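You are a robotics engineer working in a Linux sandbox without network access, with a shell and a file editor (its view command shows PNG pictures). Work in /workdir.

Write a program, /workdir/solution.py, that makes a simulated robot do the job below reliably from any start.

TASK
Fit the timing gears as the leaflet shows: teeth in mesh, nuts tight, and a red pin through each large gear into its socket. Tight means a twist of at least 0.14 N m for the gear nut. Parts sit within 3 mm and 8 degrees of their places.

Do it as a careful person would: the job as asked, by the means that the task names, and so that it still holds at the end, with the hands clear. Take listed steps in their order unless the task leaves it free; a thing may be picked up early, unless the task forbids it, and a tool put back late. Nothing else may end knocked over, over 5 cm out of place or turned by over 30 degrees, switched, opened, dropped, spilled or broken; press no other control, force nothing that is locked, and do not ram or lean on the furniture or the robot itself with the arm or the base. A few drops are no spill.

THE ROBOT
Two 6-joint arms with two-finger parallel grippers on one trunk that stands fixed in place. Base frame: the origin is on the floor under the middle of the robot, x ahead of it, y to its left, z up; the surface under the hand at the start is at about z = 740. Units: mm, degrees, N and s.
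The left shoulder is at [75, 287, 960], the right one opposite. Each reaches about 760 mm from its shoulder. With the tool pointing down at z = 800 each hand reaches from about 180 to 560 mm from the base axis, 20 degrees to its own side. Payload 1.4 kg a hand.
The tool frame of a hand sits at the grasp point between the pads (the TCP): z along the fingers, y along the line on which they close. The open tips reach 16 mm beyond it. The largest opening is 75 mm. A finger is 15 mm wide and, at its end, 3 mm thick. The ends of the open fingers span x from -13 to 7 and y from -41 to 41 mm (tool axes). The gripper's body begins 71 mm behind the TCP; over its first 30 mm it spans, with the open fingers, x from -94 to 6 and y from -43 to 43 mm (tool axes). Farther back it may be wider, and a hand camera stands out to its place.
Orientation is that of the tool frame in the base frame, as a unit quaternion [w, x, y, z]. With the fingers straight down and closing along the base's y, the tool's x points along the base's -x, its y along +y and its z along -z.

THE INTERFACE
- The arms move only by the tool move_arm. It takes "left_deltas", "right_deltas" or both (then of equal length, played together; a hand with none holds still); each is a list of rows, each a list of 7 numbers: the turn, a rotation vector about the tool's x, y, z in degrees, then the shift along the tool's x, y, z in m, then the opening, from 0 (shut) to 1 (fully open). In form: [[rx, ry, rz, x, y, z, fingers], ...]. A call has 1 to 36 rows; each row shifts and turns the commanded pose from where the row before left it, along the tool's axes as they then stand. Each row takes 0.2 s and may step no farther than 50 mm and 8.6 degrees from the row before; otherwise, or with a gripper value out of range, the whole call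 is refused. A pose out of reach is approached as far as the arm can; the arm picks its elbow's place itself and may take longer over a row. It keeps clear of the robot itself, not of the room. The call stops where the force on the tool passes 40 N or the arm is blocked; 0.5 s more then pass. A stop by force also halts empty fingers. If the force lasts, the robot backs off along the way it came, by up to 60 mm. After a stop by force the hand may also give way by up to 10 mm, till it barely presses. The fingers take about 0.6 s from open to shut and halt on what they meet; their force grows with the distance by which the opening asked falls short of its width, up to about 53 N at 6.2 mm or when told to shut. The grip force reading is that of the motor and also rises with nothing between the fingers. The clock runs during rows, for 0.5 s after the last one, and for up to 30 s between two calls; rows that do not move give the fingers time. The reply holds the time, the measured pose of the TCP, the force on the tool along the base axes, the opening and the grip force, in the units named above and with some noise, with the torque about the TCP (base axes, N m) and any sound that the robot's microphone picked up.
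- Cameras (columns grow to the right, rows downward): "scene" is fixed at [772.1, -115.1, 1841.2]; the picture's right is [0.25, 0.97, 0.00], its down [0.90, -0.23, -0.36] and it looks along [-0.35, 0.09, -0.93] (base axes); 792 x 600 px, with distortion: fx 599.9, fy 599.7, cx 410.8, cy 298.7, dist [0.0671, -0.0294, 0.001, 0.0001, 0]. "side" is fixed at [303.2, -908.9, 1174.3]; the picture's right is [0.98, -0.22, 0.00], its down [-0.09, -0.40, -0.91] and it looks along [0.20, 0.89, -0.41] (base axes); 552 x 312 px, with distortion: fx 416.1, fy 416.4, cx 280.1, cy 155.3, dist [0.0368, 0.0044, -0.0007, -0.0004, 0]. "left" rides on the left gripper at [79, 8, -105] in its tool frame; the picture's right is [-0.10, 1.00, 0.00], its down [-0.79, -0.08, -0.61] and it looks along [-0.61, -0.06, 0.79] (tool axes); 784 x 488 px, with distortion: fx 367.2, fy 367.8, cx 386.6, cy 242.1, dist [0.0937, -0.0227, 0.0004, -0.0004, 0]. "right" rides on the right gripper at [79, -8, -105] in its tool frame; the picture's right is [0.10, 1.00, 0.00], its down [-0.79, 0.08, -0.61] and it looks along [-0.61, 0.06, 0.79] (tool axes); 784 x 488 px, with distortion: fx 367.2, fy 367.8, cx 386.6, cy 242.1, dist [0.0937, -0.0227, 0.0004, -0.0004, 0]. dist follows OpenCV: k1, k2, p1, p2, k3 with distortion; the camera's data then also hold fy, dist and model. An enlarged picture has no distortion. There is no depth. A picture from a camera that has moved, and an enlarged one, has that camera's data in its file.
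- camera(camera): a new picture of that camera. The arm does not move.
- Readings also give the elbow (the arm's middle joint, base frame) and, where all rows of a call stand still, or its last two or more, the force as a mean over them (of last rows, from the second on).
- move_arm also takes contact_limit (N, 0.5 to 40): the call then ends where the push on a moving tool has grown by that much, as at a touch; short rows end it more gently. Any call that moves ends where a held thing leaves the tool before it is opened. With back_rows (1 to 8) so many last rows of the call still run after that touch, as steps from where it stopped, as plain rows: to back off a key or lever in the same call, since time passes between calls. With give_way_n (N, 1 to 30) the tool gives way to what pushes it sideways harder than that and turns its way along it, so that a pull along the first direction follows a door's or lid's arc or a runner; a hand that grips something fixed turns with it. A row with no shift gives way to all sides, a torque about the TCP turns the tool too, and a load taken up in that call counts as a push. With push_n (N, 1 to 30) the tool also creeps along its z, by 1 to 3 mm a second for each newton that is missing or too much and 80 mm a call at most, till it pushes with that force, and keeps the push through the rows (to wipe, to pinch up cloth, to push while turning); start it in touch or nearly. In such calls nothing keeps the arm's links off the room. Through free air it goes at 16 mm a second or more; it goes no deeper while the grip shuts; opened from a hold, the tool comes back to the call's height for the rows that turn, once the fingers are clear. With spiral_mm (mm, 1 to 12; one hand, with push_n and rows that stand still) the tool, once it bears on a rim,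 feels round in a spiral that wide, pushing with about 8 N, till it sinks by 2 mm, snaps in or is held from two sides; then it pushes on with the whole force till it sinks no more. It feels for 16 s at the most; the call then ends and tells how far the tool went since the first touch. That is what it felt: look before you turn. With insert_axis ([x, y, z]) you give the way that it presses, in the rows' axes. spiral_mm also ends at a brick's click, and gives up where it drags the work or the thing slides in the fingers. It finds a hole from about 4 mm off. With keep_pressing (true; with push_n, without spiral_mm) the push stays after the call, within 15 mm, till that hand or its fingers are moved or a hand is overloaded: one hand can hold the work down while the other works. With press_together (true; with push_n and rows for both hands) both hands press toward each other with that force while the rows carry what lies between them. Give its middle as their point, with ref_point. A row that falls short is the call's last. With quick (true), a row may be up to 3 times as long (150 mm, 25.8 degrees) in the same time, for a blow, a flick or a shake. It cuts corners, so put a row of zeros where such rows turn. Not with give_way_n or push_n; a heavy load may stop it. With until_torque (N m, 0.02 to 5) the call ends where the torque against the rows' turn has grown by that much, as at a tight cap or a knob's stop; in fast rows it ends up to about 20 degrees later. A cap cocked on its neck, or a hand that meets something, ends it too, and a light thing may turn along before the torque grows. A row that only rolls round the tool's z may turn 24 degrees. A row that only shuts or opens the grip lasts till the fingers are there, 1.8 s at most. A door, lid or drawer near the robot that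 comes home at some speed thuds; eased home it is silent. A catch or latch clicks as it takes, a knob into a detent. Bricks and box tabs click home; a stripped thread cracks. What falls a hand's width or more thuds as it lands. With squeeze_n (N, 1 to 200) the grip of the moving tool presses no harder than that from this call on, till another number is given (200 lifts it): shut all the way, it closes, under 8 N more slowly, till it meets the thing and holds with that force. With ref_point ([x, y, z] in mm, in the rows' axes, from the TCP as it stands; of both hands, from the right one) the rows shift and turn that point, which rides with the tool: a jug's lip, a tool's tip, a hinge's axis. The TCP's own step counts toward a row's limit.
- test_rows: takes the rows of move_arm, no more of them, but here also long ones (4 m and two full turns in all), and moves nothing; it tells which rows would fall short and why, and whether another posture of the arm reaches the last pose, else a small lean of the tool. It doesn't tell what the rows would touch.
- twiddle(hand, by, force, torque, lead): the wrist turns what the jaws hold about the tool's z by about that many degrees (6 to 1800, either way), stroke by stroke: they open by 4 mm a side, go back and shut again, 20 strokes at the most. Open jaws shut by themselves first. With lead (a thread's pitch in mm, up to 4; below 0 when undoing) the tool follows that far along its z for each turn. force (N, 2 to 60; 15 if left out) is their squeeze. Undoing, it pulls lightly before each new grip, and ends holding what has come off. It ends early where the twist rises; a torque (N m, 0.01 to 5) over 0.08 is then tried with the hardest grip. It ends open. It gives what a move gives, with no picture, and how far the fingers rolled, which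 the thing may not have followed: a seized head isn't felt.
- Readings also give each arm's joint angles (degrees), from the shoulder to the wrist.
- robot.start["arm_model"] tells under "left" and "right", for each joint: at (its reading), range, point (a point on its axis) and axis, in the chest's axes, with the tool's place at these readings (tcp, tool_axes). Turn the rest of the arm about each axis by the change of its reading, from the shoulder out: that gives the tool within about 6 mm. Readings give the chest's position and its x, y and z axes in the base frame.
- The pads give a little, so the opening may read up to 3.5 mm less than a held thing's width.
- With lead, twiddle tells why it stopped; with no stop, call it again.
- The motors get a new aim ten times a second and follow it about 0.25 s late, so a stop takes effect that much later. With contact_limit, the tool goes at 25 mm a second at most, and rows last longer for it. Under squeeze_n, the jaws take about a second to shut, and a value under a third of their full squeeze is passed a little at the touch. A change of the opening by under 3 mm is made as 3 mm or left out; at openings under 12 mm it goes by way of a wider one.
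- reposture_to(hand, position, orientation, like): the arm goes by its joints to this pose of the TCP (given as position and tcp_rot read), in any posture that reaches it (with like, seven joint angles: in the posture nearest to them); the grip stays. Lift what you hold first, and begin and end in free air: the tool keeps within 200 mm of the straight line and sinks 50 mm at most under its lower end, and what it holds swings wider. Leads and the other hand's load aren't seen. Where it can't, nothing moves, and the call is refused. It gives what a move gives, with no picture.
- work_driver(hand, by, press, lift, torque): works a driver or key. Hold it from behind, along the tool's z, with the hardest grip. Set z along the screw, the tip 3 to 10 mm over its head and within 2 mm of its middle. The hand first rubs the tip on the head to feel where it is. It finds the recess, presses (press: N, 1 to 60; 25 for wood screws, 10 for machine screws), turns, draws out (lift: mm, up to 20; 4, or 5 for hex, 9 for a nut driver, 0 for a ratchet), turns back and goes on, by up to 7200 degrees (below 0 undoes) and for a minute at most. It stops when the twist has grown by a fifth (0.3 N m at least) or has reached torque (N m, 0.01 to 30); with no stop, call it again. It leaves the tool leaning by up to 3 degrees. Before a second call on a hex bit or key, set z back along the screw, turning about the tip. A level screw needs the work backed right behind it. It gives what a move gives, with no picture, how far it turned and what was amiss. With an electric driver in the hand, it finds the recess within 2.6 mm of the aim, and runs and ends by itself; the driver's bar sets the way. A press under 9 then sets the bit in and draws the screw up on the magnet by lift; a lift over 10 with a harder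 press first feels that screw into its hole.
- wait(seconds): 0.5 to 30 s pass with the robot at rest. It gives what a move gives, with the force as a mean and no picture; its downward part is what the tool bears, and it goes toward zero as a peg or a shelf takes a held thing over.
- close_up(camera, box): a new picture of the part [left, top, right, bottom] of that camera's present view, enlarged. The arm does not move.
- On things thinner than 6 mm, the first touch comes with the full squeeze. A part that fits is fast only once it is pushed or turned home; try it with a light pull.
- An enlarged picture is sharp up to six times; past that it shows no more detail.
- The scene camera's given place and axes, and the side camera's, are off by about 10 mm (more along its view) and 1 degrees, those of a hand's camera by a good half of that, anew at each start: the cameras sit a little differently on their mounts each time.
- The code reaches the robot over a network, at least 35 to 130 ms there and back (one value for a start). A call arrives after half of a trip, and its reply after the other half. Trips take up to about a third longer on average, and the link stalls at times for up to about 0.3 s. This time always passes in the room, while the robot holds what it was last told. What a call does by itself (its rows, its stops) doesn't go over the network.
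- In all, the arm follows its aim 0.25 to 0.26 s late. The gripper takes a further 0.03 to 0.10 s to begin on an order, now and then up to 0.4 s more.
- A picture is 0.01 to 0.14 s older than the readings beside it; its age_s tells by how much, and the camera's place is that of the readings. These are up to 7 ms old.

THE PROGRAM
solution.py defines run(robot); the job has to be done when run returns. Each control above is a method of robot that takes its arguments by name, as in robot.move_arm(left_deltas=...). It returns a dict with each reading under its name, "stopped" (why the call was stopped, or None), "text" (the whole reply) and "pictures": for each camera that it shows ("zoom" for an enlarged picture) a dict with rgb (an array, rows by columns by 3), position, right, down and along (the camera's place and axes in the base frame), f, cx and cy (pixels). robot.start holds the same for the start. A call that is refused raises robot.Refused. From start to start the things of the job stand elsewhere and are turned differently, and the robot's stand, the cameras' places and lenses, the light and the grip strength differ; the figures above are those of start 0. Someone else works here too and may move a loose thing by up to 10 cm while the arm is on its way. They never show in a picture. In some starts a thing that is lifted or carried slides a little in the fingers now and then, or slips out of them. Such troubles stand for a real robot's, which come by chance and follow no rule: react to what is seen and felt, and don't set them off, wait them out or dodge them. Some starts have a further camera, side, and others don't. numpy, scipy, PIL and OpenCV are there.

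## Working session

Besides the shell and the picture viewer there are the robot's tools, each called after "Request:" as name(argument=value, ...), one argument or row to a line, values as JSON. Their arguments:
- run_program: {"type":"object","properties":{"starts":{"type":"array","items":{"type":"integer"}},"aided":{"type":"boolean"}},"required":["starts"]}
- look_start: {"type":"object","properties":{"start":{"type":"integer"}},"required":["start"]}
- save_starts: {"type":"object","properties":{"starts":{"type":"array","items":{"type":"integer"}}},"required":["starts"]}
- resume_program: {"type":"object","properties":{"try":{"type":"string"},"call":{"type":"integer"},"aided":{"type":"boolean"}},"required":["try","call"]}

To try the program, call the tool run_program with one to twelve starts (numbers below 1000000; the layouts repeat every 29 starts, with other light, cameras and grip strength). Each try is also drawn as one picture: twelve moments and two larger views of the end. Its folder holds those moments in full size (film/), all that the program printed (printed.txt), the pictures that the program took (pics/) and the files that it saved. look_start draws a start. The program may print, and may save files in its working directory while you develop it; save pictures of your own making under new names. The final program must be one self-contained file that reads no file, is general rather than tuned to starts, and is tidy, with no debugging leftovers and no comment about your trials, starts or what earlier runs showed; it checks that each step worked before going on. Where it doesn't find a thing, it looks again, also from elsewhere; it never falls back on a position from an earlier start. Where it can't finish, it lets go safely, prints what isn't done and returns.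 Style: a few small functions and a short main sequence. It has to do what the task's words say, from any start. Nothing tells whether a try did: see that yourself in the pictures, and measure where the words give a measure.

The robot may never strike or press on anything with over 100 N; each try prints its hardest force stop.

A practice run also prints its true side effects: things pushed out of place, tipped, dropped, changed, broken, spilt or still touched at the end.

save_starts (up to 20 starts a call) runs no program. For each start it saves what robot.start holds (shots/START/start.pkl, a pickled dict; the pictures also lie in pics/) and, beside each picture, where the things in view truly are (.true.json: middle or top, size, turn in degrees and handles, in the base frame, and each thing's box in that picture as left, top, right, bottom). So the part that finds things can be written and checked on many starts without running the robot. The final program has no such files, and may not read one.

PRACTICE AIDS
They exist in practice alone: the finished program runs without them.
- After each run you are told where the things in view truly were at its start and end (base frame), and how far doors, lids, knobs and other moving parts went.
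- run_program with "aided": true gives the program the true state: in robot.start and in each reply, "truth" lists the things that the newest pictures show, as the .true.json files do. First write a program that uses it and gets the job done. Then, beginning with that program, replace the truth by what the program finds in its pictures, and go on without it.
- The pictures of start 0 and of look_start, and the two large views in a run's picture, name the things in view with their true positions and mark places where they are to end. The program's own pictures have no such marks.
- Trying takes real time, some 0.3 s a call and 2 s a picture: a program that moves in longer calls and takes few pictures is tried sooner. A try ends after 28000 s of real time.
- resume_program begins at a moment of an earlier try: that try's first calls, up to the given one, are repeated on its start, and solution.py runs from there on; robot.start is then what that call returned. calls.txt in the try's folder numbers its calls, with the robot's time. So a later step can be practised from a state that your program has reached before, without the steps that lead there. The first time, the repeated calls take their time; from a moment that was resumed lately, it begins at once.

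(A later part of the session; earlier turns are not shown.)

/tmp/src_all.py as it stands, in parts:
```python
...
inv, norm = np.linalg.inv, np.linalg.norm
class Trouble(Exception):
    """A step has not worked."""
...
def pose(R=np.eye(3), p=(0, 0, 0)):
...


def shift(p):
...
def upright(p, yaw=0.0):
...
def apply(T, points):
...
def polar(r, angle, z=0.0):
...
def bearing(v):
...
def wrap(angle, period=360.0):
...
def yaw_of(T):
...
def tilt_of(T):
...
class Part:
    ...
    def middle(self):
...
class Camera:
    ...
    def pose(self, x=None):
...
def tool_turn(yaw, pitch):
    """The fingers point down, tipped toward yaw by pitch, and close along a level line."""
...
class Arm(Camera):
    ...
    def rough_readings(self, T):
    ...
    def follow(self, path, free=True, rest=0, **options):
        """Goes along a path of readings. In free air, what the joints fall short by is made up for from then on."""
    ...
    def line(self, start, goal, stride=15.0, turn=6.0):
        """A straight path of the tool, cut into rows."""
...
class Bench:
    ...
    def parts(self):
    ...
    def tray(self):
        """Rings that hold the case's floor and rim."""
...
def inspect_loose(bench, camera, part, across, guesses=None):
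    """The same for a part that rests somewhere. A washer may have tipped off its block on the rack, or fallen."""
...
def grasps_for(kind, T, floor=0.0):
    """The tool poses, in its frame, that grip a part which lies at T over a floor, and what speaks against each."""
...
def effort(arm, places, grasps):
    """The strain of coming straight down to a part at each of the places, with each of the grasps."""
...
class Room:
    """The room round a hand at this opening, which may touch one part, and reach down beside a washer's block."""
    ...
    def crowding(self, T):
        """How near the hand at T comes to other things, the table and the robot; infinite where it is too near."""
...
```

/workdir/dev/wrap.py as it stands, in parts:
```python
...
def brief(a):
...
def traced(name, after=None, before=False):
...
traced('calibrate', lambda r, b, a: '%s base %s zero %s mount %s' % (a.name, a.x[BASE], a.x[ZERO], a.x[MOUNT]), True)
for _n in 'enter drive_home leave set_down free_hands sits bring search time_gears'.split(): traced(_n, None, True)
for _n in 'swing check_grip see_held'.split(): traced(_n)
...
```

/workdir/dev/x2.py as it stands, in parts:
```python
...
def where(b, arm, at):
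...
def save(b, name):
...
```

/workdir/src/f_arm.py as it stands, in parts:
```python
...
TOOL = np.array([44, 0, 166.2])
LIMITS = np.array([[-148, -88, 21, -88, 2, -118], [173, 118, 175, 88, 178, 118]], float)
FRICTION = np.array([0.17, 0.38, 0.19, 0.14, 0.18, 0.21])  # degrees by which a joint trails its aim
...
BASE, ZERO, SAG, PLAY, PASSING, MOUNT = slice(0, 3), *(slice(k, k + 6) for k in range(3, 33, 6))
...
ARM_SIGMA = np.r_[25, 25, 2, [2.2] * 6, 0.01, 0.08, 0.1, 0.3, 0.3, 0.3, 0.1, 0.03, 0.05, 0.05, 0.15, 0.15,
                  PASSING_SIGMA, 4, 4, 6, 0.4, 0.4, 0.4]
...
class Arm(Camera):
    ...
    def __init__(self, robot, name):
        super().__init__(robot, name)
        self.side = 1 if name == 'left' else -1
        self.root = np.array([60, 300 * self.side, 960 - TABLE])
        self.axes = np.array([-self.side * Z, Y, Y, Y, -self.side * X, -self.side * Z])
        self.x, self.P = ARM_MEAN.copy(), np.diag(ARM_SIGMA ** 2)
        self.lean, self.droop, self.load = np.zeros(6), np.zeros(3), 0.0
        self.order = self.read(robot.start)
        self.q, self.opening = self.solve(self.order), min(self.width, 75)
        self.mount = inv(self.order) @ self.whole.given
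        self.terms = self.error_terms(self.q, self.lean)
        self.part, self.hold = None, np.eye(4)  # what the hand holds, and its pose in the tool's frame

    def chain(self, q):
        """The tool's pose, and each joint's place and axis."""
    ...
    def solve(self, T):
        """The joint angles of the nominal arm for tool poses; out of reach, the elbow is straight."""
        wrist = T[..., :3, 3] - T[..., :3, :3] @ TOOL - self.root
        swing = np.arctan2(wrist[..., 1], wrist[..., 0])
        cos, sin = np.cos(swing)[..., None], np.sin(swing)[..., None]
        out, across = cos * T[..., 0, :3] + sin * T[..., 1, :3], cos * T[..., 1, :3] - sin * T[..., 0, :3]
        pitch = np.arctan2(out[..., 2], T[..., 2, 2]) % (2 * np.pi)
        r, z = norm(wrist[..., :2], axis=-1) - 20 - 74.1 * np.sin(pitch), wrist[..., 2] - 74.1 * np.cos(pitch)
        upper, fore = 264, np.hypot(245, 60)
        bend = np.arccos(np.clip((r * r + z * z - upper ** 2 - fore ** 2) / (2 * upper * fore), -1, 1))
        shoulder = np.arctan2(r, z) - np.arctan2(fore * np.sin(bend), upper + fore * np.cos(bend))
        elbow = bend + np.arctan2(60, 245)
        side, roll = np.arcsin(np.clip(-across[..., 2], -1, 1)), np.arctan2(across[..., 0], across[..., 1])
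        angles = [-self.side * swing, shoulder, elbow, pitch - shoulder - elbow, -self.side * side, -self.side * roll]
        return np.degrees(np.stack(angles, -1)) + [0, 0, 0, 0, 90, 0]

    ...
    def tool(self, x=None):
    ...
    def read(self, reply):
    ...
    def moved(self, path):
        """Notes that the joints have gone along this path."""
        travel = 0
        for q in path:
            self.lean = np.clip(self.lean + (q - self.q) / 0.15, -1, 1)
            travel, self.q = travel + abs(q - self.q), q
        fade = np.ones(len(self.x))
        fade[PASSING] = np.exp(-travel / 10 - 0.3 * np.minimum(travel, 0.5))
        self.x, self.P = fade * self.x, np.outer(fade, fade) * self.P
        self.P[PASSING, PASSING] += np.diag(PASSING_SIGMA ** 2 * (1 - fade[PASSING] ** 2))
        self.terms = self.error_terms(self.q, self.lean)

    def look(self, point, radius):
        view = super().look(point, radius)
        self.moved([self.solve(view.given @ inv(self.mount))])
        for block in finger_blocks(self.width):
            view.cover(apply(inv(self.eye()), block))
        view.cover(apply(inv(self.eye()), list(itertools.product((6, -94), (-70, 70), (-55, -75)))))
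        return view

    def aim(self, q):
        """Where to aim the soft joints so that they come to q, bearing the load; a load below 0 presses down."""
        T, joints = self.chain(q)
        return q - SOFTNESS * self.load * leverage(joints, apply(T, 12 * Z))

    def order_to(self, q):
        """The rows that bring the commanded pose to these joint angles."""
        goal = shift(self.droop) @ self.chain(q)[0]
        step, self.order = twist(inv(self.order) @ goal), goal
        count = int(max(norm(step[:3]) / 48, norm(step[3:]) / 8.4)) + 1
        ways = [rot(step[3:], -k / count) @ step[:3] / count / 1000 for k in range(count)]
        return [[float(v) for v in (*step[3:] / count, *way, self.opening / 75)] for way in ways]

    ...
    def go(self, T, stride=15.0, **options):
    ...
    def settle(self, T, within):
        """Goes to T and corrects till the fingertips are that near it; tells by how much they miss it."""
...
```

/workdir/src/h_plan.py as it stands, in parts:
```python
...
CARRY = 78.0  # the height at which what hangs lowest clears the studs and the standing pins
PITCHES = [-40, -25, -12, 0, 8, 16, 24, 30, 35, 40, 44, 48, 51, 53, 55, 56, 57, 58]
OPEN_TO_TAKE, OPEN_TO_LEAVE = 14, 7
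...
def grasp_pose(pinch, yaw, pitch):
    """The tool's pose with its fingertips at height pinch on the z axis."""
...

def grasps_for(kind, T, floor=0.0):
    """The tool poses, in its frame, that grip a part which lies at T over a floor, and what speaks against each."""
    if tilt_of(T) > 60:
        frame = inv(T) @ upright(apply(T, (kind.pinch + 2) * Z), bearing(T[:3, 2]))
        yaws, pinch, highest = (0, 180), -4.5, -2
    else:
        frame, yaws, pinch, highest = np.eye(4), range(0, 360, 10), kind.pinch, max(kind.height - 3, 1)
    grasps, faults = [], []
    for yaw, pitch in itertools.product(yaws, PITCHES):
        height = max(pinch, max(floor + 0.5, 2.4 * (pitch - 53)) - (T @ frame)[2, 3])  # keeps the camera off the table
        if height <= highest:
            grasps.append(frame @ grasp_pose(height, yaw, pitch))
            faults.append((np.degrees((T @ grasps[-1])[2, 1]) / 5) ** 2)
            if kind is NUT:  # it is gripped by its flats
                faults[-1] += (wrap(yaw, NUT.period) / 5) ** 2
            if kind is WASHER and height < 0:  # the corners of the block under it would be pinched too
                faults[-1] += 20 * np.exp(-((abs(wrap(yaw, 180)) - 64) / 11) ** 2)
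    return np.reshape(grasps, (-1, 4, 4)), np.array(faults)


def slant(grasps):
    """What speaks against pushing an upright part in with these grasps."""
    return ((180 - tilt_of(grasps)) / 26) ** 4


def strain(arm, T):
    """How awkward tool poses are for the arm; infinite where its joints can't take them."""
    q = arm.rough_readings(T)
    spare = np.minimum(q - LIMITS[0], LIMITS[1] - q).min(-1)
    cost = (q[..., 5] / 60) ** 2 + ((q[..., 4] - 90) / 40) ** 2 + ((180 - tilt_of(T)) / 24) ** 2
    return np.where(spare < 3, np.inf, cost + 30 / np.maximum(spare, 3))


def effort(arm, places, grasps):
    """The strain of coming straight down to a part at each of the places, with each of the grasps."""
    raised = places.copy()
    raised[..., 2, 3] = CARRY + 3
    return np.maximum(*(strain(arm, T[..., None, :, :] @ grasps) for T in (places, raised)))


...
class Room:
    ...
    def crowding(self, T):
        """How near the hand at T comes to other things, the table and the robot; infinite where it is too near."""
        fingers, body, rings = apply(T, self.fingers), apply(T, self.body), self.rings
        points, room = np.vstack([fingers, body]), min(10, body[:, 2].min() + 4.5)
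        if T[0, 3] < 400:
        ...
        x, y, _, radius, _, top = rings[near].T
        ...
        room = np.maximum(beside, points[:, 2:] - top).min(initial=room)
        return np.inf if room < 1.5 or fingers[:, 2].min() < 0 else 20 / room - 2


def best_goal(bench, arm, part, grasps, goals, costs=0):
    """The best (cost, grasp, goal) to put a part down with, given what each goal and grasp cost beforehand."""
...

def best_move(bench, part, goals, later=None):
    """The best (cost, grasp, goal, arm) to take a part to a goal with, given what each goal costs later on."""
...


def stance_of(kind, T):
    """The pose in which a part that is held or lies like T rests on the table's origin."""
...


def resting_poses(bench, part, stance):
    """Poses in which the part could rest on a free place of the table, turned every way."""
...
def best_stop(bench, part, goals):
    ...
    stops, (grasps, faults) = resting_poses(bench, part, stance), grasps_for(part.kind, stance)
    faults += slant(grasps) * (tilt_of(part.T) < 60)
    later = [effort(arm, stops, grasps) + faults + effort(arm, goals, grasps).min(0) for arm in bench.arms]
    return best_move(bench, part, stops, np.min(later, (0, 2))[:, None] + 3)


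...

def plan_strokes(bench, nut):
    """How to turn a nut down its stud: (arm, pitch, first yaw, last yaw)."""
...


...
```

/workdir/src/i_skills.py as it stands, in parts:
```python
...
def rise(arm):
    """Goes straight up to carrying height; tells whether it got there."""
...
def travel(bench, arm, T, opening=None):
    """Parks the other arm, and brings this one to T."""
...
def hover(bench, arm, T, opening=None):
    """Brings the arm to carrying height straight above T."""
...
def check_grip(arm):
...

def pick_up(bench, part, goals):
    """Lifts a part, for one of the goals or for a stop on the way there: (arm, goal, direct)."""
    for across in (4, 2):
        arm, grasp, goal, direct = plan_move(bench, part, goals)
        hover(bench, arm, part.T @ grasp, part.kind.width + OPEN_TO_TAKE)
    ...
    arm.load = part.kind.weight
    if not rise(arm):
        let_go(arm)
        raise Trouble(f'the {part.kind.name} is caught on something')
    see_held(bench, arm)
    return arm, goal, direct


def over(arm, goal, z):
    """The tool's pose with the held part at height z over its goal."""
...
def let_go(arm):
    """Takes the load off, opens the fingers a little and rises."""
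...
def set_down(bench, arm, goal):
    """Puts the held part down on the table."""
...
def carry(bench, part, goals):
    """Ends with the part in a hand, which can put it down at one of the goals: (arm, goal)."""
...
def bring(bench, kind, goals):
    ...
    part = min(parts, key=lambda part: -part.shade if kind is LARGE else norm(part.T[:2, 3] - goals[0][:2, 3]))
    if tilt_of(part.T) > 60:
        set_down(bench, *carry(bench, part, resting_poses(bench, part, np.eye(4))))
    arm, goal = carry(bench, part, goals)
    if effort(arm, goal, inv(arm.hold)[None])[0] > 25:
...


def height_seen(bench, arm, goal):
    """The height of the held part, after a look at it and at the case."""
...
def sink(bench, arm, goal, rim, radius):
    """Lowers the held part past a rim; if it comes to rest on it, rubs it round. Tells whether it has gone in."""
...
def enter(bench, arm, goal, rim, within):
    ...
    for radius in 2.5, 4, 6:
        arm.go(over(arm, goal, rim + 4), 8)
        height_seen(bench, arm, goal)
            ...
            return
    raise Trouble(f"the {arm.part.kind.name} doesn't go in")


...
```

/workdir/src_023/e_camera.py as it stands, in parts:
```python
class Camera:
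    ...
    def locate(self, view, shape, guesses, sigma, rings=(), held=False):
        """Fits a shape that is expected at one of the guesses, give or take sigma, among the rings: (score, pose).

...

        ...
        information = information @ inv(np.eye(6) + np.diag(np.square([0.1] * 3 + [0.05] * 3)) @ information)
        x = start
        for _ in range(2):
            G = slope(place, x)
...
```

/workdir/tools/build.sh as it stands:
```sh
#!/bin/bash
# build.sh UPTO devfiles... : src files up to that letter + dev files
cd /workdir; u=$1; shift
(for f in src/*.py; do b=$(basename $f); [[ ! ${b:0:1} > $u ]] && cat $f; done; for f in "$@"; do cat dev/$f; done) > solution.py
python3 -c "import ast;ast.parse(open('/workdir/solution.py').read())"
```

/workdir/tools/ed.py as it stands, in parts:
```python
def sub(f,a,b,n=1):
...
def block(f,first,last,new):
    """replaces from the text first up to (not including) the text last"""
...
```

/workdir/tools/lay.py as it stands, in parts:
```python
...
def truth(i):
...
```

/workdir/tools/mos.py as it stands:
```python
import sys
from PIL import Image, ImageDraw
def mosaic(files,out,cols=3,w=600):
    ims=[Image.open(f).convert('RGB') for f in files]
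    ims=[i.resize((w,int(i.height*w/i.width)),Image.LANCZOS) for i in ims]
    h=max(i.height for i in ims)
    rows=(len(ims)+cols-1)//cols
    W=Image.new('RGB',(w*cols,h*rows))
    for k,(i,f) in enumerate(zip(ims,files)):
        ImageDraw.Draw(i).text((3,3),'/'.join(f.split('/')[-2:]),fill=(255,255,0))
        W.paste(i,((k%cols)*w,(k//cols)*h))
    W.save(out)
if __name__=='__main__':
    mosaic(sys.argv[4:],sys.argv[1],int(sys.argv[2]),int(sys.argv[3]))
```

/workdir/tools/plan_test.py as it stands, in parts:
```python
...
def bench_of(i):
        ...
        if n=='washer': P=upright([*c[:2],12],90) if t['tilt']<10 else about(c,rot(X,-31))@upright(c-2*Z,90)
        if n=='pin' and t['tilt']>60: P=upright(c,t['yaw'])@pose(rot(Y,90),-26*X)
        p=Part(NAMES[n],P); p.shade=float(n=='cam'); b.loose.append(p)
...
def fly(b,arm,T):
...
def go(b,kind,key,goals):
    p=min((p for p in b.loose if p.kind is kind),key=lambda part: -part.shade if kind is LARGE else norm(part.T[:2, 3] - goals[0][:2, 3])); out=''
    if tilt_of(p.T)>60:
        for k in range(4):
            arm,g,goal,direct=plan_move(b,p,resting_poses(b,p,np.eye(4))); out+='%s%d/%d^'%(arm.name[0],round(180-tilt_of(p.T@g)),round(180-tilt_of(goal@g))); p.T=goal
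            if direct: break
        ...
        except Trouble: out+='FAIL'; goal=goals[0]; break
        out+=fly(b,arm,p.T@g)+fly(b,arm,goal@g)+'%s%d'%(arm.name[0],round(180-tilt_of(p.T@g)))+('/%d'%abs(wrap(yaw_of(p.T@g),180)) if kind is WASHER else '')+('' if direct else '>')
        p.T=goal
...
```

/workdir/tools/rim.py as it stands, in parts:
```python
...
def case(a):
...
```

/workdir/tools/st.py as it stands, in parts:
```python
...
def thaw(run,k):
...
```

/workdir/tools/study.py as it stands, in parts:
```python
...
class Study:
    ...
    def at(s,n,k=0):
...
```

View /workdir/pics/a.png

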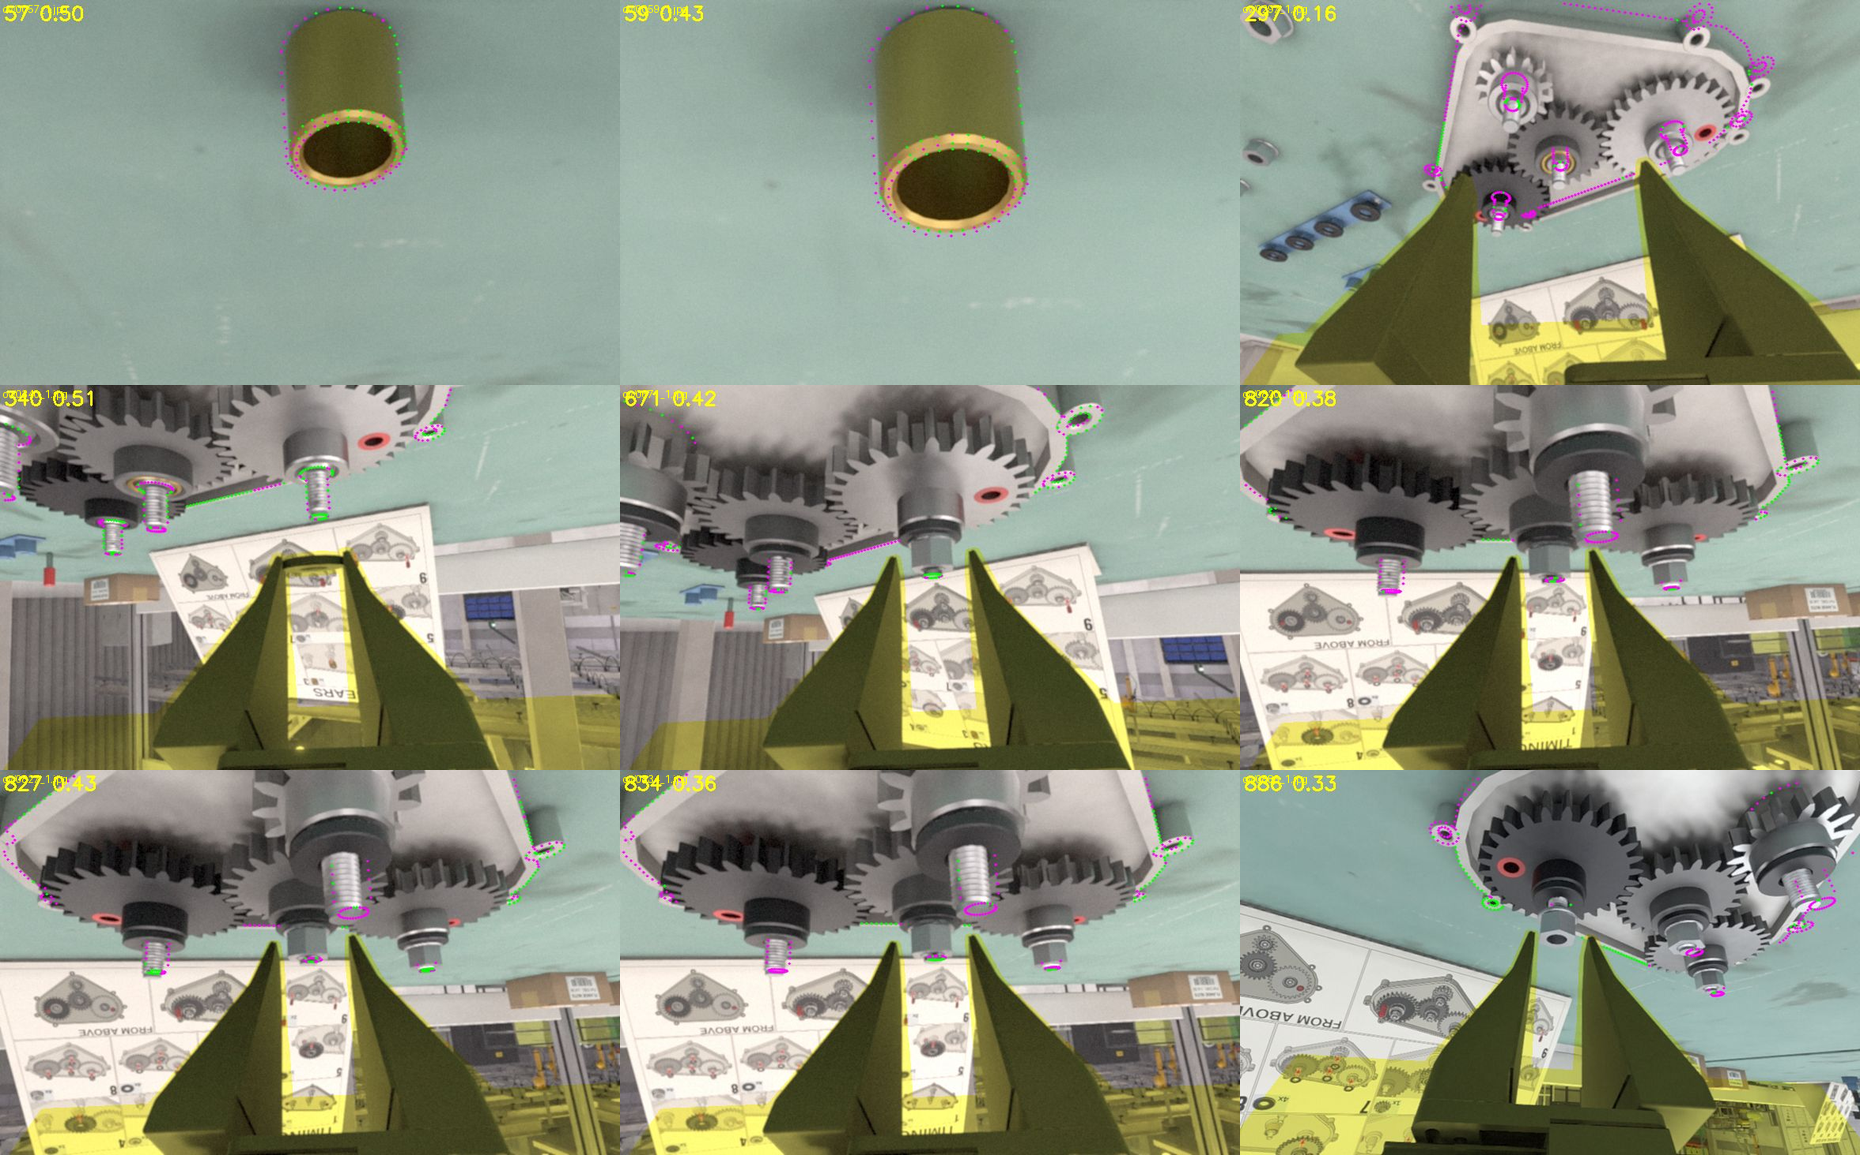

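```bash
cd /workdir/tools; cat > t.py <<'E'
from st import *
b=thaw('026_start10',4)
for t in truth(10):
    c=np.array(t['centre'][:2]); p=min(b.parts(),key=lambda p:norm(p.T[:2,3]-c)); print(t['name'],c,p.T[:2,3]-c)
print(b.case[:3,3],[a.x[:9] for a in b.arms])
part=next(p for p in b.loose if p.kind is LARGE)
grasps,faults=grasps_for(part.kind,part.T)
for arm in b.arms:
    e=effort(arm,part.T,grasps); room=Room(b,arm,44,part)
    for k in np.flatnonzero(e<np.inf):
        T=part.T@grasps[k]; body=apply(T,room.body); print(arm.name,round(yaw_of(T)),round(180-tilt_of(T)),e[k],room.crowding(T),body[:,2].min(),arm.rough_readings(T))
R_=np.array(b.clutter); print(R_[norm(R_[:,:2]-part.T[:2,3],axis=1)<160])
E
python3 t.py; python3 - <<'E'
from PIL import Image
Image.open('/workdir/runs/026_start10/pics/000_scene.png').resize((1188,900)).save('/workdir/pics/a.png')
E
```

```text
idler bush [362. 237.] [188.14 -62.67]
idler gear [648. 311.] [ -97.86 -136.67]
gear washer [ 515. -116.] [-5.18  2.7 ]
crank gear [497. 568.] [-8.11 -0.52]
gear washer [ 515. -172.] [-4.64  3.05]
cam gear [421. 442.] [ 67.89 125.48]
gear washer [ 515. -228.] [-4.28  3.5 ]
pump gear [ 760. -204.] [-4.96  5.14]
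gear washer [ 515. -284.] [-4.41  3.79]
timing pin [ 515. -367.] [-3.37  3.97]
timing pin [ 571. -112.] [-4.78  2.54]
gear nut [685. -46.] [-5.53  3.51]
gear nut [ 613. -139.] [-5.41  3.34]
gear nut [357. -38.] [-5.05  1.4 ]
gear nut [647. -94.] [-5.9   3.78]
timing case [525. 102.] [-0.68 -0.21]
[523.92 102.02   0.  ] [array([-16.13,   0.45,   1.53,  -0.61,  -0.01,  -0.57,  -1.71,  -0.12,   2.12]), array([-17.13,   1.12,   0.11,   0.75,  -0.71,  -0.01,  -2.96,   1.98,  -0.3 ])]
right 1 57 13.887354682451061 inf 3.000977777002184 [ 8.67 86.01 29.25 11.73 94.76  4.64]
right 1 58 8.903073091230791 inf 0.13317937478282005 [ 8.71 84.35 33.43  8.2  94.87  4.54]
right 11 57 11.024991508996399 inf 3.0261645309635306 [ 6.53 85.36 30.63 10.81 84.58 -2.  ]
right 11 58 8.540703662248934 inf 0.1583266926236071 [ 6.51 83.83 34.56  7.42 84.53 -1.94]
[[ 603.56 -242.76   -1.      7.      0.     16.  ]
 [ 603.62 -230.56   -1.      7.      0.     16.  ]
 [ 603.67 -218.36   -1.      7.      0.     16.  ]
 [ 615.59 -267.11   -1.      7.      0.     16.  ]
 [ 615.65 -254.92   -1.      7.      0.     16.  ]
 [ 615.7  -242.72   -1.      7.      0.     16.  ]
 [ 615.76 -230.52   -1.      7.      0.     16.  ]
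 [ 615.81 -218.32   -1.      7.      0.     16.  ]
 [ 627.61 -291.44   -1.      7.      0.     16.  ]
 [ 627.67 -279.26   -1.      7.      0.     16.  ]
 [ 627.73 -267.07   -1.      7.      0.     16.  ]
 [ 627.78 -254.88   -1.      7.      0.     16.  ]
 [ 627.84 -242.69   -1.      7.      0.     16.  ]
 [ 627.9  -230.49   -1.      7.      0.     16.  ]
 [ 762.96  -46.21   -1.      7.      0.     32.4 ]
 [ 775.08  -58.45   -1.      7.      0.     32.4 ]
 [ 775.17  -46.16   -1.      7.      0.     64.8 ]
 [ 787.29  -58.4    -1.      7.      0.     64.8 ]
 [ 787.38  -46.1    -1.      7.      0.     97.2 ]
 [ 799.5   -58.35   -1.      7.      0.     97.2 ]
 [ 799.6   -46.05   -1.      7.      0.    129.6 ]
 [ 811.71  -58.29   -1.      7.      0.    129.6 ]
 [ 823.93  -58.24   -1.      7.      0.    162.  ]]
```

View /workdir/pics/a.png

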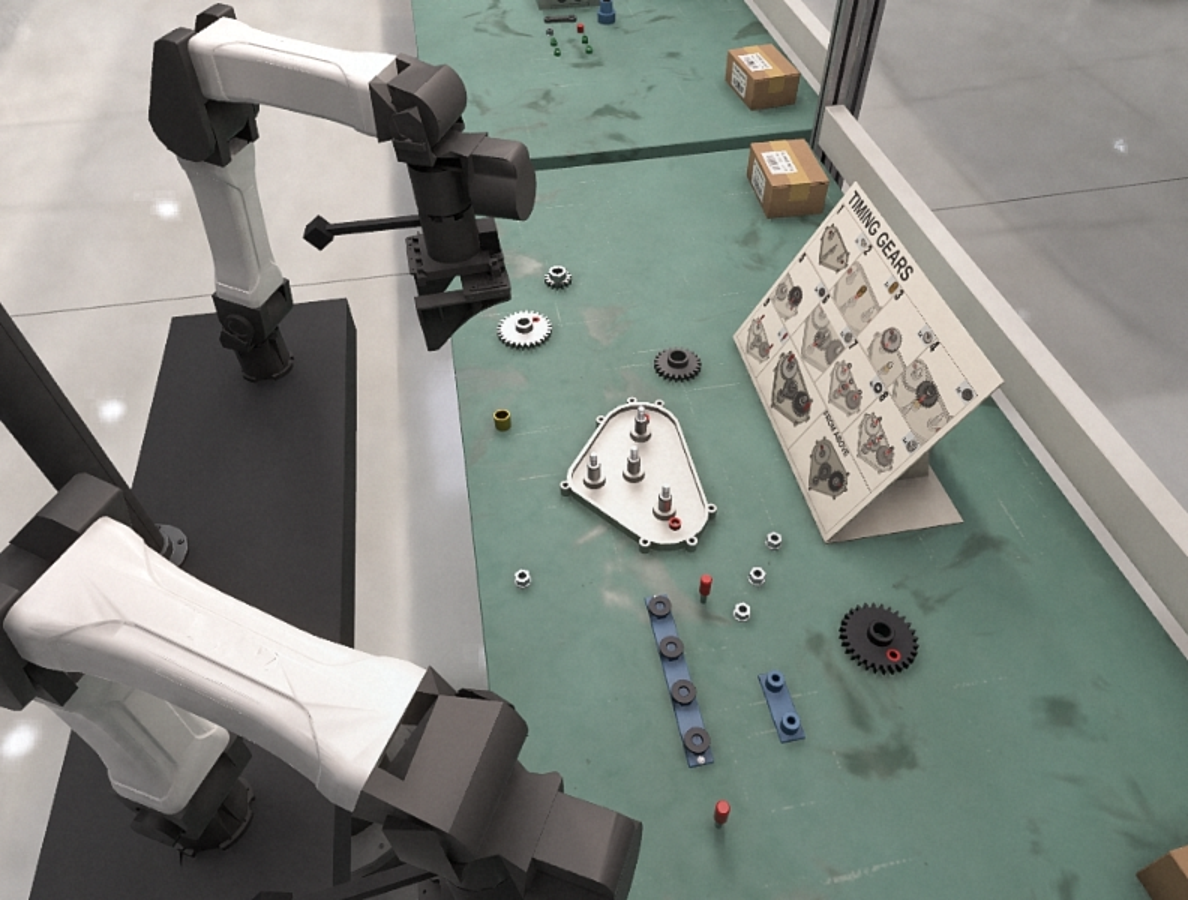

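```bash
cd /workdir/tools; cat ed.py; cp -r ../src ../src_026; cat > t.py <<'E'
from lib import *
for i in range(29):
    o=[]
    for t in truth(i):
        c=np.array(t['centre'][:2]); d=min(norm(c-(60,s*300)) for s in (1,-1))
        if d>670: o.append('%s %d %s'%(t['name'],d,c))
    if o: print(i,o)
E
python3 t.py
```

```text
def sub(f,a,b,n=1):
    p='/workdir/'+(f if '/' in f else 'src/'+f); s=open(p).read(); assert s.count(a)==n,(f,a,s.count(a)); open(p,'w').write(s.replace(a,b))
def block(f,first,last,new):
    """replaces from the text first up to (not including) the text last"""
    p='/workdir/'+(f if '/' in f else 'src/'+f); s=open(p).read(); i=s.index(first); j=s.index(last,i+1) if last else len(s); open(p,'w').write(s[:i]+new+s[j:])
1 ['pump gear 717 [ 759. -464.]']
2 ['pump gear 697 [ 750. -401.]']
4 ['gear nut 718 [ 762. -149.]', 'gear nut 690 [ 721. -100.]']
7 ['timing pin 675 [ 732. -364.]']
8 ['gear nut 693 [ 737. -452.]']
10 ['pump gear 706 [ 760. -204.]', 'gear nut 674 [685. -46.]']
17 ['idler gear 679 [732. 403.]', 'gear nut 689 [708. -65.]']
18 ['pump gear 704 [ 761. -227.]']
19 ['pump gear 689 [ 746. -368.]']
22 ['gear nut 710 [ 770. -282.]']
24 ['gear nut 670 [ 714. -154.]']
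28 ['idler bush 692 [746. 396.]']
```

```bash
cd /workdir/tools; cat > t.py <<'E'
from ed import *
# elbow slack
sub('f_arm.py','LIMITS = np.array([[-148, -88, 21, -88, 2, -118], [173, 118, 175, 88, 178, 118]], float)',
 'LIMITS = np.array([[-148, -88, 0, -88, 2, -118], [173, 118, 175, 88, 178, 118]], float)\nSTRAIGHT = np.degrees(np.arctan2(60, 245))  # the angle of a straight elbow')
sub('f_arm.py','for tool poses; out of reach, the elbow is straight."""','for tool poses; out of reach, the elbow is all but straight."""')
sub('f_arm.py','/ (2 * upper * fore), -1, 1))','/ (2 * upper * fore), -1, 0.993))')
sub('f_arm.py','elbow = bend + np.arctan2(60, 245)','elbow = bend + np.radians(STRAIGHT)')
sub('f_arm.py','goal = shift(self.droop) @ self.chain(q)[0]','goal = self.chain(self.solve(shift(self.droop) @ self.chain(q)[0]))[0]')
block('h_plan.py','    spare = np.minimum(q - LIMITS[0]','def effort','''    spare = np.minimum(q - LIMITS[0], LIMITS[1] - q).min(-1)
    bend = q[..., 2] - STRAIGHT + min(arm.x[ZERO][2], 0)
    cost = (q[..., 5] / 60) ** 2 + ((q[..., 4] - 90) / 40) ** 2 + ((180 - tilt_of(T)) / 24) ** 2
    cost += 30 / np.maximum(spare, 3) + (42 / np.maximum(bend, 11)) ** 4
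    return np.where((spare < 3) | (bend < 11), np.inf, cost)


''')
block('i_skills.py','        arm.go(over(arm, goal, rim + 4), 8)','    raise Trouble(f"the {arm.part.kind.name} doesn\'t go in")','''        arm.go(over(arm, goal, rim + 6), 8)
        height_seen(bench, arm, goal)
        if arm.settle(over(arm, goal, rim + 3), within) < 4 and sink(bench, arm, goal, rim, radius):
            return
''')
# sway
sub('f_arm.py','        self.lean, self.droop, self.load = np.zeros(6), np.zeros(3), 0.0','        self.lean, self.droop, self.load, self.swaying = np.zeros(6), np.zeros(3), 0.0, False')
sub('f_arm.py','''        fade = np.ones(len(self.x))
''','''        self.swaying |= travel[:4].max() > 3
        fade = np.ones(len(self.x))
''')
sub('f_arm.py','''    def look(self, point, radius):
        view = super().look(point, radius)
''','''    def come_to_rest(self):
        """Waits till the arm has stopped swaying, which would put a picture off."""
        for _ in range(5):
            before, reading = self.chain(self.q)[0], self.read(self.robot.wait(seconds=0.5))
            self.moved([self.solve(reading)])
            if norm((reading - before)[:3, 3]) < 0.35:
                break
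        self.swaying = False

    def look(self, point, radius):
        if self.swaying:
            self.come_to_rest()
        view = super().look(point, radius)
''')
sub('f_arm.py','''    def aim(self, q):''','''    def locate(self, *arguments, held=False):
        """Where a fit is poor, tries whether the arm is farther off than it was thought to be."""
        x, P = self.x, self.P
        score, T = super().locate(*arguments, held=held)
        if score < 0.65 and not held:
            kept, self.x, self.P = (self.x, self.P), x, P + np.diag(0.2 * ARM_SIGMA) ** 2
            wider = super().locate(*arguments)
            if wider[0] > max(score + 0.1, 0.55):
                return wider
            self.x, self.P = kept
        return score, T

    def aim(self, q):''')
# rough priors
sub('e_camera.py','''        x = start
''','''        rough = np.where(np.greater(sigma, 0.5), 10, 1)  # a rough guess at the thing tells nothing about the camera
        x, P = start, block_diag(self.P, np.diag(np.square(rough * sigma)))
''')
E
python3 t.py; cat > t.py <<'E'
from study import *
for run,ns in (('026_start7',(57,59,297,340,671,820,827,834)),('026_start6',(224,226,228,236,239,395,402)),('026_start4',(127,))):
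    S=Study(run); ims=[]
    for n in ns:
        b,cam,v,rec=S.at(n); T0=cam.tool(); x0=cam.x
        shape=CASE if rec['name']=='case' else next(k.shape for k in KINDS if k.name==rec['name'])
        s,T=cam.locate(v,shape,rec['guesses'],rec['sigma'],rec['rings'],held=rec['held'])
        print(run,n,rec['name'],'%.2f -> %.2f'%(rec['out'][0],s),(cam.tool()-T0)[:3,3],(cam.x-x0)[:9])
E
python3 t.py
```

```text
026_start7 57 bush 0.50 -> 0.87 [ 0.7  -1.01  4.11] [ 0.08  0.29  0.    0.05 -0.26 -0.04  0.15 -0.19  0.22]
026_start7 59 bush 0.43 -> 0.86 [ 0.32 -1.21  3.51] [-0.16  0.1   0.01  0.03 -0.23 -0.04  0.15 -0.27  0.27]
026_start7 297 case 0.16 -> 0.84 [-6.65  2.65 -8.63] [-4.31  0.86 -0.06 -0.02  0.61  0.37  0.07  0.12  0.09]
026_start7 340 case 0.51 -> 0.51 [-1.52 -3.86  2.46] [-4.29 -0.8  -0.29 -0.07 -0.02 -0.08 -0.71 -0.31  0.08]
026_start7 671 case 0.42 -> 0.42 [0. 0. 0.] [0. 0. 0. 0. 0. 0. 0. 0. 0.]
026_start7 820 case 0.38 -> 0.56 [ 1.47  2.5  -0.94] [ 2.43  4.77 -0.04  0.26  0.11 -0.01 -0.2  -0.01 -0.52]
026_start7 827 case 0.43 -> 0.59 [ 1.29  2.22 -0.95] [ 2.55  4.82 -0.04  0.29  0.09  0.   -0.17 -0.08 -0.53]
026_start7 834 case 0.36 -> 0.58 [ 1.17  1.32 -0.85] [ 2.49  4.46 -0.05  0.32  0.09 -0.01 -0.19 -0.13 -0.51]
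026_start6 224 large gear 0.85 -> 0.85 [5.55 1.32 2.96] [-0.17  0.41 -0.77 -0.04 -0.61 -0.57 -0.3  -0.54 -0.03]
026_start6 226 large gear 0.87 -> 0.87 [0.27 0.21 0.14] [-0.25 -0.09 -0.14 -0.01 -0.04 -0.03 -0.04 -0.1  -0.02]
026_start6 228 large gear 0.86 -> 0.86 [ 0.55 -0.07  0.83] [ 0.94 -0.25  0.65 -0.   -0.1  -0.01 -0.14 -0.03 -0.  ]
026_start6 236 case 0.17 -> 0.77 [  6.3  -11.37  -4.14] [ 4.08  0.95 -0.38 -1.18  0.05  0.21  0.53  0.18  0.87]
026_start6 239 case 0.26 -> 0.74 [  5.61 -11.54  -3.81] [ 4.07  1.02 -0.47 -1.17 -0.03  0.24  0.65  0.16  0.88]
026_start6 395 case 0.50 -> 0.91 [-4.83 -5.72 -1.78] [-5.27 -6.68 -0.03  0.04  0.2  -0.06 -0.29  0.02 -0.08]
026_start6 402 case 0.41 -> 0.84 [-4.24 -6.72 -2.89] [-5.58 -6.55 -0.05 -0.06  0.28 -0.04 -0.3   0.18  0.02]
026_start4 127 case 0.11 -> 0.11 [0. 0. 0.] [0. 0. 0. 0. 0. 0. 0. 0. 0.]
```

```bash
cd /workdir/tools; cat > t.py <<'E'
from ed import *
sub('h_plan.py','51, 53, 55, 56, 57, 58]','51, 53, 55, 57, 59, 61]')
block('h_plan.py','def grasps_for','def slant','''def grasps_for(kind, T, floor=0.0):
    """The tool poses, in its frame, that grip a part which lies at T over a floor, and what speaks against each."""
    if tilt_of(T) > 60:
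        level = inv(T) @ upright(apply(T, (kind.pinch + 2) * Z), bearing(T[:3, 2]))
        frames = [level @ pose(rot(X, lean)) @ shift(abs(lean) / 8 * Z) for lean in range(-20, 21, 5)]
        yaws, pinch, highest = (0, 180), -4.5, -2
    else:
        frames, yaws, pinch, highest = [np.eye(4)], range(0, 360, 10), kind.pinch, max(kind.height - 3, 1)
    grasps, faults = [], []
    for frame, yaw, pitch in itertools.product(frames, yaws, PITCHES):
        height = max(pinch, max(floor + 0.5, 2.4 * (pitch - 53)) - (T @ frame)[2, 3])  # keeps the camera off the table
        if height <= highest:
            grasps.append(frame @ grasp_pose(height, yaw, pitch))
            faults.append((np.degrees((T @ grasps[-1])[2, 1]) / 5) ** 2)
            if kind is NUT:  # it is gripped by its flats
                faults[-1] += (wrap(yaw, NUT.period) / 5) ** 2
            if kind is WASHER and height < 0:  # the corners of the block under it would be pinched too
                faults[-1] += 20 * np.exp(-((abs(wrap(yaw, 180)) - 64) / 11) ** 2)
    return np.reshape(grasps, (-1, 4, 4)), np.array(faults)


''')
sub('h_plan.py','fingers[:, 2].min() < 0 else','fingers[:, 2].min() < -1 else')
block('h_plan.py','def best_move','def stance_of','''def grip_costs(bench, arm, part):
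    """The grasps with which an arm can take a part, and what each of them costs."""
    grasps, faults = grasps_for(part.kind, part.T, part.T[2, 3] * (gap(part.middle(), bench.tray()) < 0))
    faults += bench.setbacks * np.random.default_rng(bench.setbacks).uniform(0, 3, len(faults))  # try another way
    costs, room = faults + effort(arm, part.T, grasps), Room(bench, arm, part.kind.width + OPEN_TO_TAKE, part)
    for k in np.flatnonzero(costs < np.inf):
        costs[k] += room.crowding(part.T @ grasps[k])
    return grasps[costs < np.inf], costs[costs < np.inf]


def best_move(bench, part, goals, later=None):
    """The best (cost, grasp, goal, arm) to take a part to a goal with, given what each goal costs later on."""
    moves = []
    for arm in bench.arms:
        grasps, costs = grip_costs(bench, arm, part)
        moves.append((*best_goal(bench, arm, part, grasps, goals, costs + (slant(grasps) if later is None else later)),
                      arm))
    return min(moves, key=lambda move: move[0])


''')
sub('h_plan.py','''    faults += slant(grasps) * (tilt_of(part.T) < 60)
    later = [effort(arm, stops, grasps) + faults + effort(arm, goals, grasps).min(0) for arm in bench.arms]
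''','''    faults += slant(grasps)
    later = [effort(arm, stops, grasps) + faults + effort(arm, goals, grasps).min(0) for arm in bench.arms]
''')
sub('h_plan.py','def plan_strokes','''def too_far(bench, part):
    """Whether a part lies so far off that no hand gets a good grip on it."""
    far = min(norm((part.T[:3, 3] - arm.root)[:2]) for arm in bench.arms) > 640
    return far and min(grip_costs(bench, arm, part)[1].min(initial=np.inf) for arm in bench.arms) > 30


def plan_drawing(bench, part):
    """How to draw a part nearer by its bore: (arm, the tool's pose from the part's origin, the way)."""
    arm, plans = min(bench.arms, key=lambda arm: norm(part.T[:3, 3] - arm.root)), []
    room, outward = Room(bench, arm, 0, part), bearing(part.T[:3, 3] - arm.root)
    for turn, pitch, roll, veer in itertools.product((0, -20, 20), range(44, 70, 3), (-75, 75), (0, -35, 35)):
        R, way = tool_turn(outward + turn, pitch) @ rot(Z, roll), polar(-55, outward + veer)
        corner = min((R @ (x, y, 16) for x in (FINGER[0][1], FINGER_FRONT) for y in (-3, 3)), key=lambda p: p[2])
        hook, track = pose(R, part.kind.height * Z - corner), part.T[:3, 3] + np.linspace(way / 3, way, 3)
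        cost = strain(arm, shift(part.T[:3, 3]) @ hook) + (veer / 25) ** 2
        if cost < np.inf and gap(track, room.rings).min() > part.kind.radius + 2:
            cost += max(room.crowding(shift(at - 4 * Z) @ hook) for at in (part.T[:3, 3], *track))
            plans.append((cost, hook, way))
    cost, hook, way = min(plans, key=lambda plan: plan[0], default=(np.inf, None, None))
    return (arm, hook, way) if cost < np.inf else None


def plan_strokes''')
sub('i_skills.py','''def pick_up(bench, part, goals):
    """Lifts a part, for one of the goals or for a stop on the way there: (arm, goal, direct)."""
    for across in (4, 2):
''','''def draw_near(bench, part, arm, hook, way):
    """Sets the shut fingertips in a part's bore, and draws it this way along the table."""
    hover(bench, arm, shift(part.T[:3, 3]) @ hook, 0)
    for across, height in (4, 25), (2, 6):
        inspect_loose(bench, arm, part, across)
        arm.settle(shift(part.T[:3, 3] + height * Z) @ hook, 1.5)
    arm.load, start = -2, shift(part.T[:3, 3] - 4 * Z) @ hook
    arm.follow(arm.line(arm.tool(), start, 3) + arm.line(start, shift(way) @ start, 3), free=False)
    arm.load = 0
    rise(arm)
    part.T = shift(way) @ part.T
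    inspect_loose(bench, arm, part, 7)


def pick_up(bench, part, goals):
    """Lifts a part, for one of the goals or for a stop on the way there: (arm, goal, direct)."""
    for across in (4, 2):
        if part.kind is not PIN and too_far(bench, part) and (plan := plan_drawing(bench, part)):
            draw_near(bench, part, *plan)
''')
sub('i_skills.py','''    if not rise(arm):
        let_go(arm)
''','''    if not rise(arm):
        check_grip(arm)
        let_go(arm)
''')
sub('i_skills.py','''    if tilt_of(part.T) > 60:
        set_down(bench, *carry(bench, part, resting_poses(bench, part, np.eye(4))))
''','')
sub('../dev/wrap.py'.replace('../',''),"for _n in 'enter drive_home","traced('plan_drawing', lambda r, *a: brief(r) + str(r and r[2]))\nfor _n in 'draw_near enter drive_home")
# plan test
block('tools/plan_test.py',"    if tilt_of(p.T)>60:","    for k in range(4):\n        try","""    if too_far(b,p):
        plan=plan_drawing(b,p)
        if plan: a,h,w=plan; out+=fly(b,a,shift(p.T[:3,3])@h)+'[draw %d %d]'%(round(180-tilt_of(h)),a.rough_readings(shift(p.T[:3,3])@h)[2]); p.T=shift(w)@p.T
        else: out+='[NO DRAW]'
""")
sub('tools/plan_test.py',"P=upright(c,t['yaw'])@pose","P=upright(c,t['yaw']+90)@pose")
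sub('tools/plan_test.py',"+('' if direct else '>')","+(':%d'%round(180-tilt_of(goal@g)) if tilt_of(p.T)>60 else '')+(lambda m:'!%d'%m if m<42 else '')(min(arm.rough_readings(T@g)[2] for T in (p.T,goal)))+('' if direct else '>')")
E
python3 t.py; (python3 plan_test.py $(seq 0 14) > /tmp/p1.txt &  python3 plan_test.py $(seq 15 28) > /tmp/p2.txt; wait); cat /tmp/p1.txt /tmp/p2.txt
```

```text
0 l16 l16 l16 r24 l8 | r35/0 r24/0 r24/0 r16/0 | l24(l15/120) r48>l16(l15/120) r24(r30/120) r16(l0/180) | l24 r48>r24 [15, 15, 30, 5, 15, 15, 30, 15] 8
1 l24 l40>l24 l24 r59!39>r30 l16 | r40/0 r24/0 r24/0 r16/0 | r24>l24(l35/120) r24(l40/120) r48>r24(r35/120) r16(l25/120) | r8>l24 r30 [20, 20, 30, 20, 20, 20, 30, 20] 8
2 l8>r16 r0>r30 l40 r55>r16 l44>r16 | r30/0 r16/0 r16/0 r16/0 | [draw 44 68]r35(r45/120) r16(r25/120) r16(r25/120) r16(r5/180) | r35 r48>r24 [25, 30, 30, 25, 15, 15, 30, 10] 9
3 r16 l16 l24 r16 l16 | r16/0 r8/0 r8/0 r8/0 | r16(r15/120) r8(r0/180) r8(r0/180) r8(r0/180) | r24 r48>r8 [15, 15, 30, 15, 15, 15, 30, 5] 4
4 r35 l35 l35 r40 l44 | r48/0 r35/50 r30/0 r24/0 | r57!41>l30(l40/60) l35(l40/60) [draw 59 54]r51>r30(r40/60) l24(l40/120) | r8>l35 r35 [25, 25, 30, 25, 25, 25, 30, 25] 10
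5 l16 l16 l16 r8 r8 | r16/0 r8/50 r15/90 r8/0 | l16(l15/120) r40>r8(r0/180) r8(r0/180) r8(r0/180) | r24 r8 [15, 15, 30, 10, 15, 15, 30, 5] 4
6 l8 l16 l8 r0 l8 | l30/59 r16/0 r16/0 r16/0 | l16(l0/180) r44>l8(l0/180) r16(r15/120) r8(l0/180) | l24 r16 [15, 15, 30, 5, 15, 15, 30, 10] 4
7 l44 l30 l30 r44 l24 | l51/50 r40/0 r35/0 r30/0 | l30(l35/60) r8>l30(l35/60) r35(r45/60) r30(l30/120) | l35 r53>r40 [20, 20, 30, 20, 30, 30, 30, 30] 10
8 l30 l24 r16 r24 ~l24 | r24/0 r16/0 r16/0 r8/0 | r24(r30/120) r8(r5/180) r8(r5/180) r53>r8(r0/180) | r24 r24 [20, 25, 30, 20, 15, 15, 30, 5] 4
9 l16 l16 l48>l16 r30>r24 l16 | r35/0 r24/0 r24/0 r16/0 | l24(l15/120) r24(l15/120) r24(r30/120) r16(l0/180) | r40>l16 r24 [15, 15, 30, 5, 15, 15, 30, 15] 7
10 l16 l16 l30 r57>l30 l16 | l35/50 r35/0 r35/0 r30/0 | r51>l16(l25/120) l16(l25/120) r40(l45/120) r30(l5/180) | r30>l24 r40 [15, 15, 30, 10, 30, 30, 30, 25] 11
11 l8 l8 l30 r24 l30 | l24/59 r24/0 r16/0 r16/0 | l0(l0/180) l8(l0/180) l16(l15/120) ~r16(l0/180) | r35>l8 r24 [15, 15, 30, 5, 15, 15, 30, 15] 4
12 r16 l16 l16 r16 l16 | r16/0 r8/0 r16/0 r8/0 | l16(l15/120) r8(r0/180) r30(r0/180) r8(r0/180) | r24 r8 [15, 15, 30, 10, 15, 15, 30, 5] 3
13 l8 l8 l16 r40>r16 l8 | l30/59 r16/0 r16/0 r16/0 | l8(l0/180) l8(l0/180) l16(r15/120) r24(l0/180) | r35>l16 r12 [15, 15, 30, 5, 15, 15, 30, 10] 5
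14 l30 l24 l30 r24 l24 | r24/0 r16/0 r16/0 r8/0 | r24(r30/120) r16(r5/180) r16(r5/180) r16(r0/180) | r24 r35 [20, 20, 30, 20, 15, 15, 30, 5] 3
15 l24 l16 l30 r40 l24 | r30/0 r16/0 r16/0 r16/0 | r30(l20/120) r16(l25/120) r16(r20/120) r24(l5/180) | r44>l24 r12 [15, 15, 30, 10, 15, 15, 30, 10] 4
16 l24 l24 l24 r8 l16 | r24/0 r16/0 r16/0 r8/0 | r30(l30/120) r16(r15/120) r48>r16(r15/120) r8(r0/180) | r30 r0 [15, 15, 30, 15, 15, 15, 30, 5] 4
17 l35 l24 l53>r24 r40 l16 | r40/0 r24/0 r24/0 r16/0 | [draw 50 53]r40(l35/120) l24(l40/120) r24(r35/120) r16(l25/120) | r30>l24 r30 [20, 20, 30, 20, 20, 20, 30, 20] 7
18 l40>l16 l16 l16 r57>l24 l8 | l39/81 r30/0 r24/0 r24/0 | l8(l5/180) r30(l5/180) l24(l30/120) r24(l0/180) | r44>l8 r30 [15, 15, 30, 5, 20, 20, 30, 20] 5
19 l30 l30>l30 l30 r55>r24 r16 | r30/0 r24/0 r24/0 r16/0 | l30(l45/120) r24(r30/120) r24(r30/120) r16(r15/120) | r40 r30 [20, 25, 30, 20, 15, 15, 30, 15] 4
20 r44>r16 l16>r24 l30 r24 r16 | r24/0 r16/59 r15/90 r16/0 | r35(r30/120) r16(r5/180) r35(r5/180) r16(r0/180) | r24 r16 [20, 25, 30, 20, 15, 15, 30, 5] 5
21 l24 l24 l24 r30 l30 | r40/0 r24/0 r24/0 r16/0 | l35(l35/120) r24(l40/120) r24(r35/120) r24(l25/120) | r8>l24 r30 [15, 20, 30, 20, 20, 20, 30, 20] 5
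22 l24 l12 l16 r24 l16 | r30/0 r16/0 r16/0 r16/0 | l16(l20/120) r30(l25/120) r57!40>r16(r20/120) r8(l5/180) | r8>l24 r40>r24 [15, 15, 30, 10, 15, 15, 30, 10] 6
23 l30 l40 l48>r24 r24 l24 | r30/0 r24/0 r24/0 r16/0 | r30(l45/120) r24(r30/120) r24(r30/120) r35(r15/120) | l40 r15:15>r53:37 [20, 25, 30, 20, 15, 15, 30, 15] 5
24 l24>r30 l40>l35 l40 r40 r24 | r40/0 r30/0 r30/0 r24/0 | r48(l45/60) r30(r35/60) r30(r35/60) r24(r30/120) | r16>l40 r35 [30, 30, 30, 30, 20, 20, 30, 20] 8
25 l8 l16 l8 r24 l8 | l24/59 r24/0 r16/0 r16/0 | l16(l0/180) r35(l0/180) l16(l15/120) r24(l0/180) | r35>l8 r24 [15, 15, 30, 5, 15, 15, 30, 15] 4
26 l8 l12 l8 r12 l8 | r24/0 r16/0 r16/0 r8/0 | l16(l0/180) r16(l0/180) r24(r0/180) ~r0(l0/180) | r30 r16 [15, 15, 30, 5, 15, 15, 30, 5] 4
27 l35 l24 l24 r24 l16 | r24/0 r16/0 r16/0 r8/0 | r24(l30/120) r16(r15/120) r16(r15/120) r8(r0/180) | r35 r24 [15, 15, 30, 15, 15, 15, 30, 5] 3
28 l55>l24 l30 l24 r30>r30 l16 | l44/50 r30/0 r30/0 r24/0 | r51>l24(l30/120) l24(l30/120) r30(r45/120) r24(l15/120) | l35 r35 [15, 15, 30, 15, 25, 25, 30, 20] 7
```

```bash
cd /workdir; tools/build.sh z wrap.py; cd tools; python3 rp.py 026_start2 2>&1 | tail -3
```

```text
END 27
```

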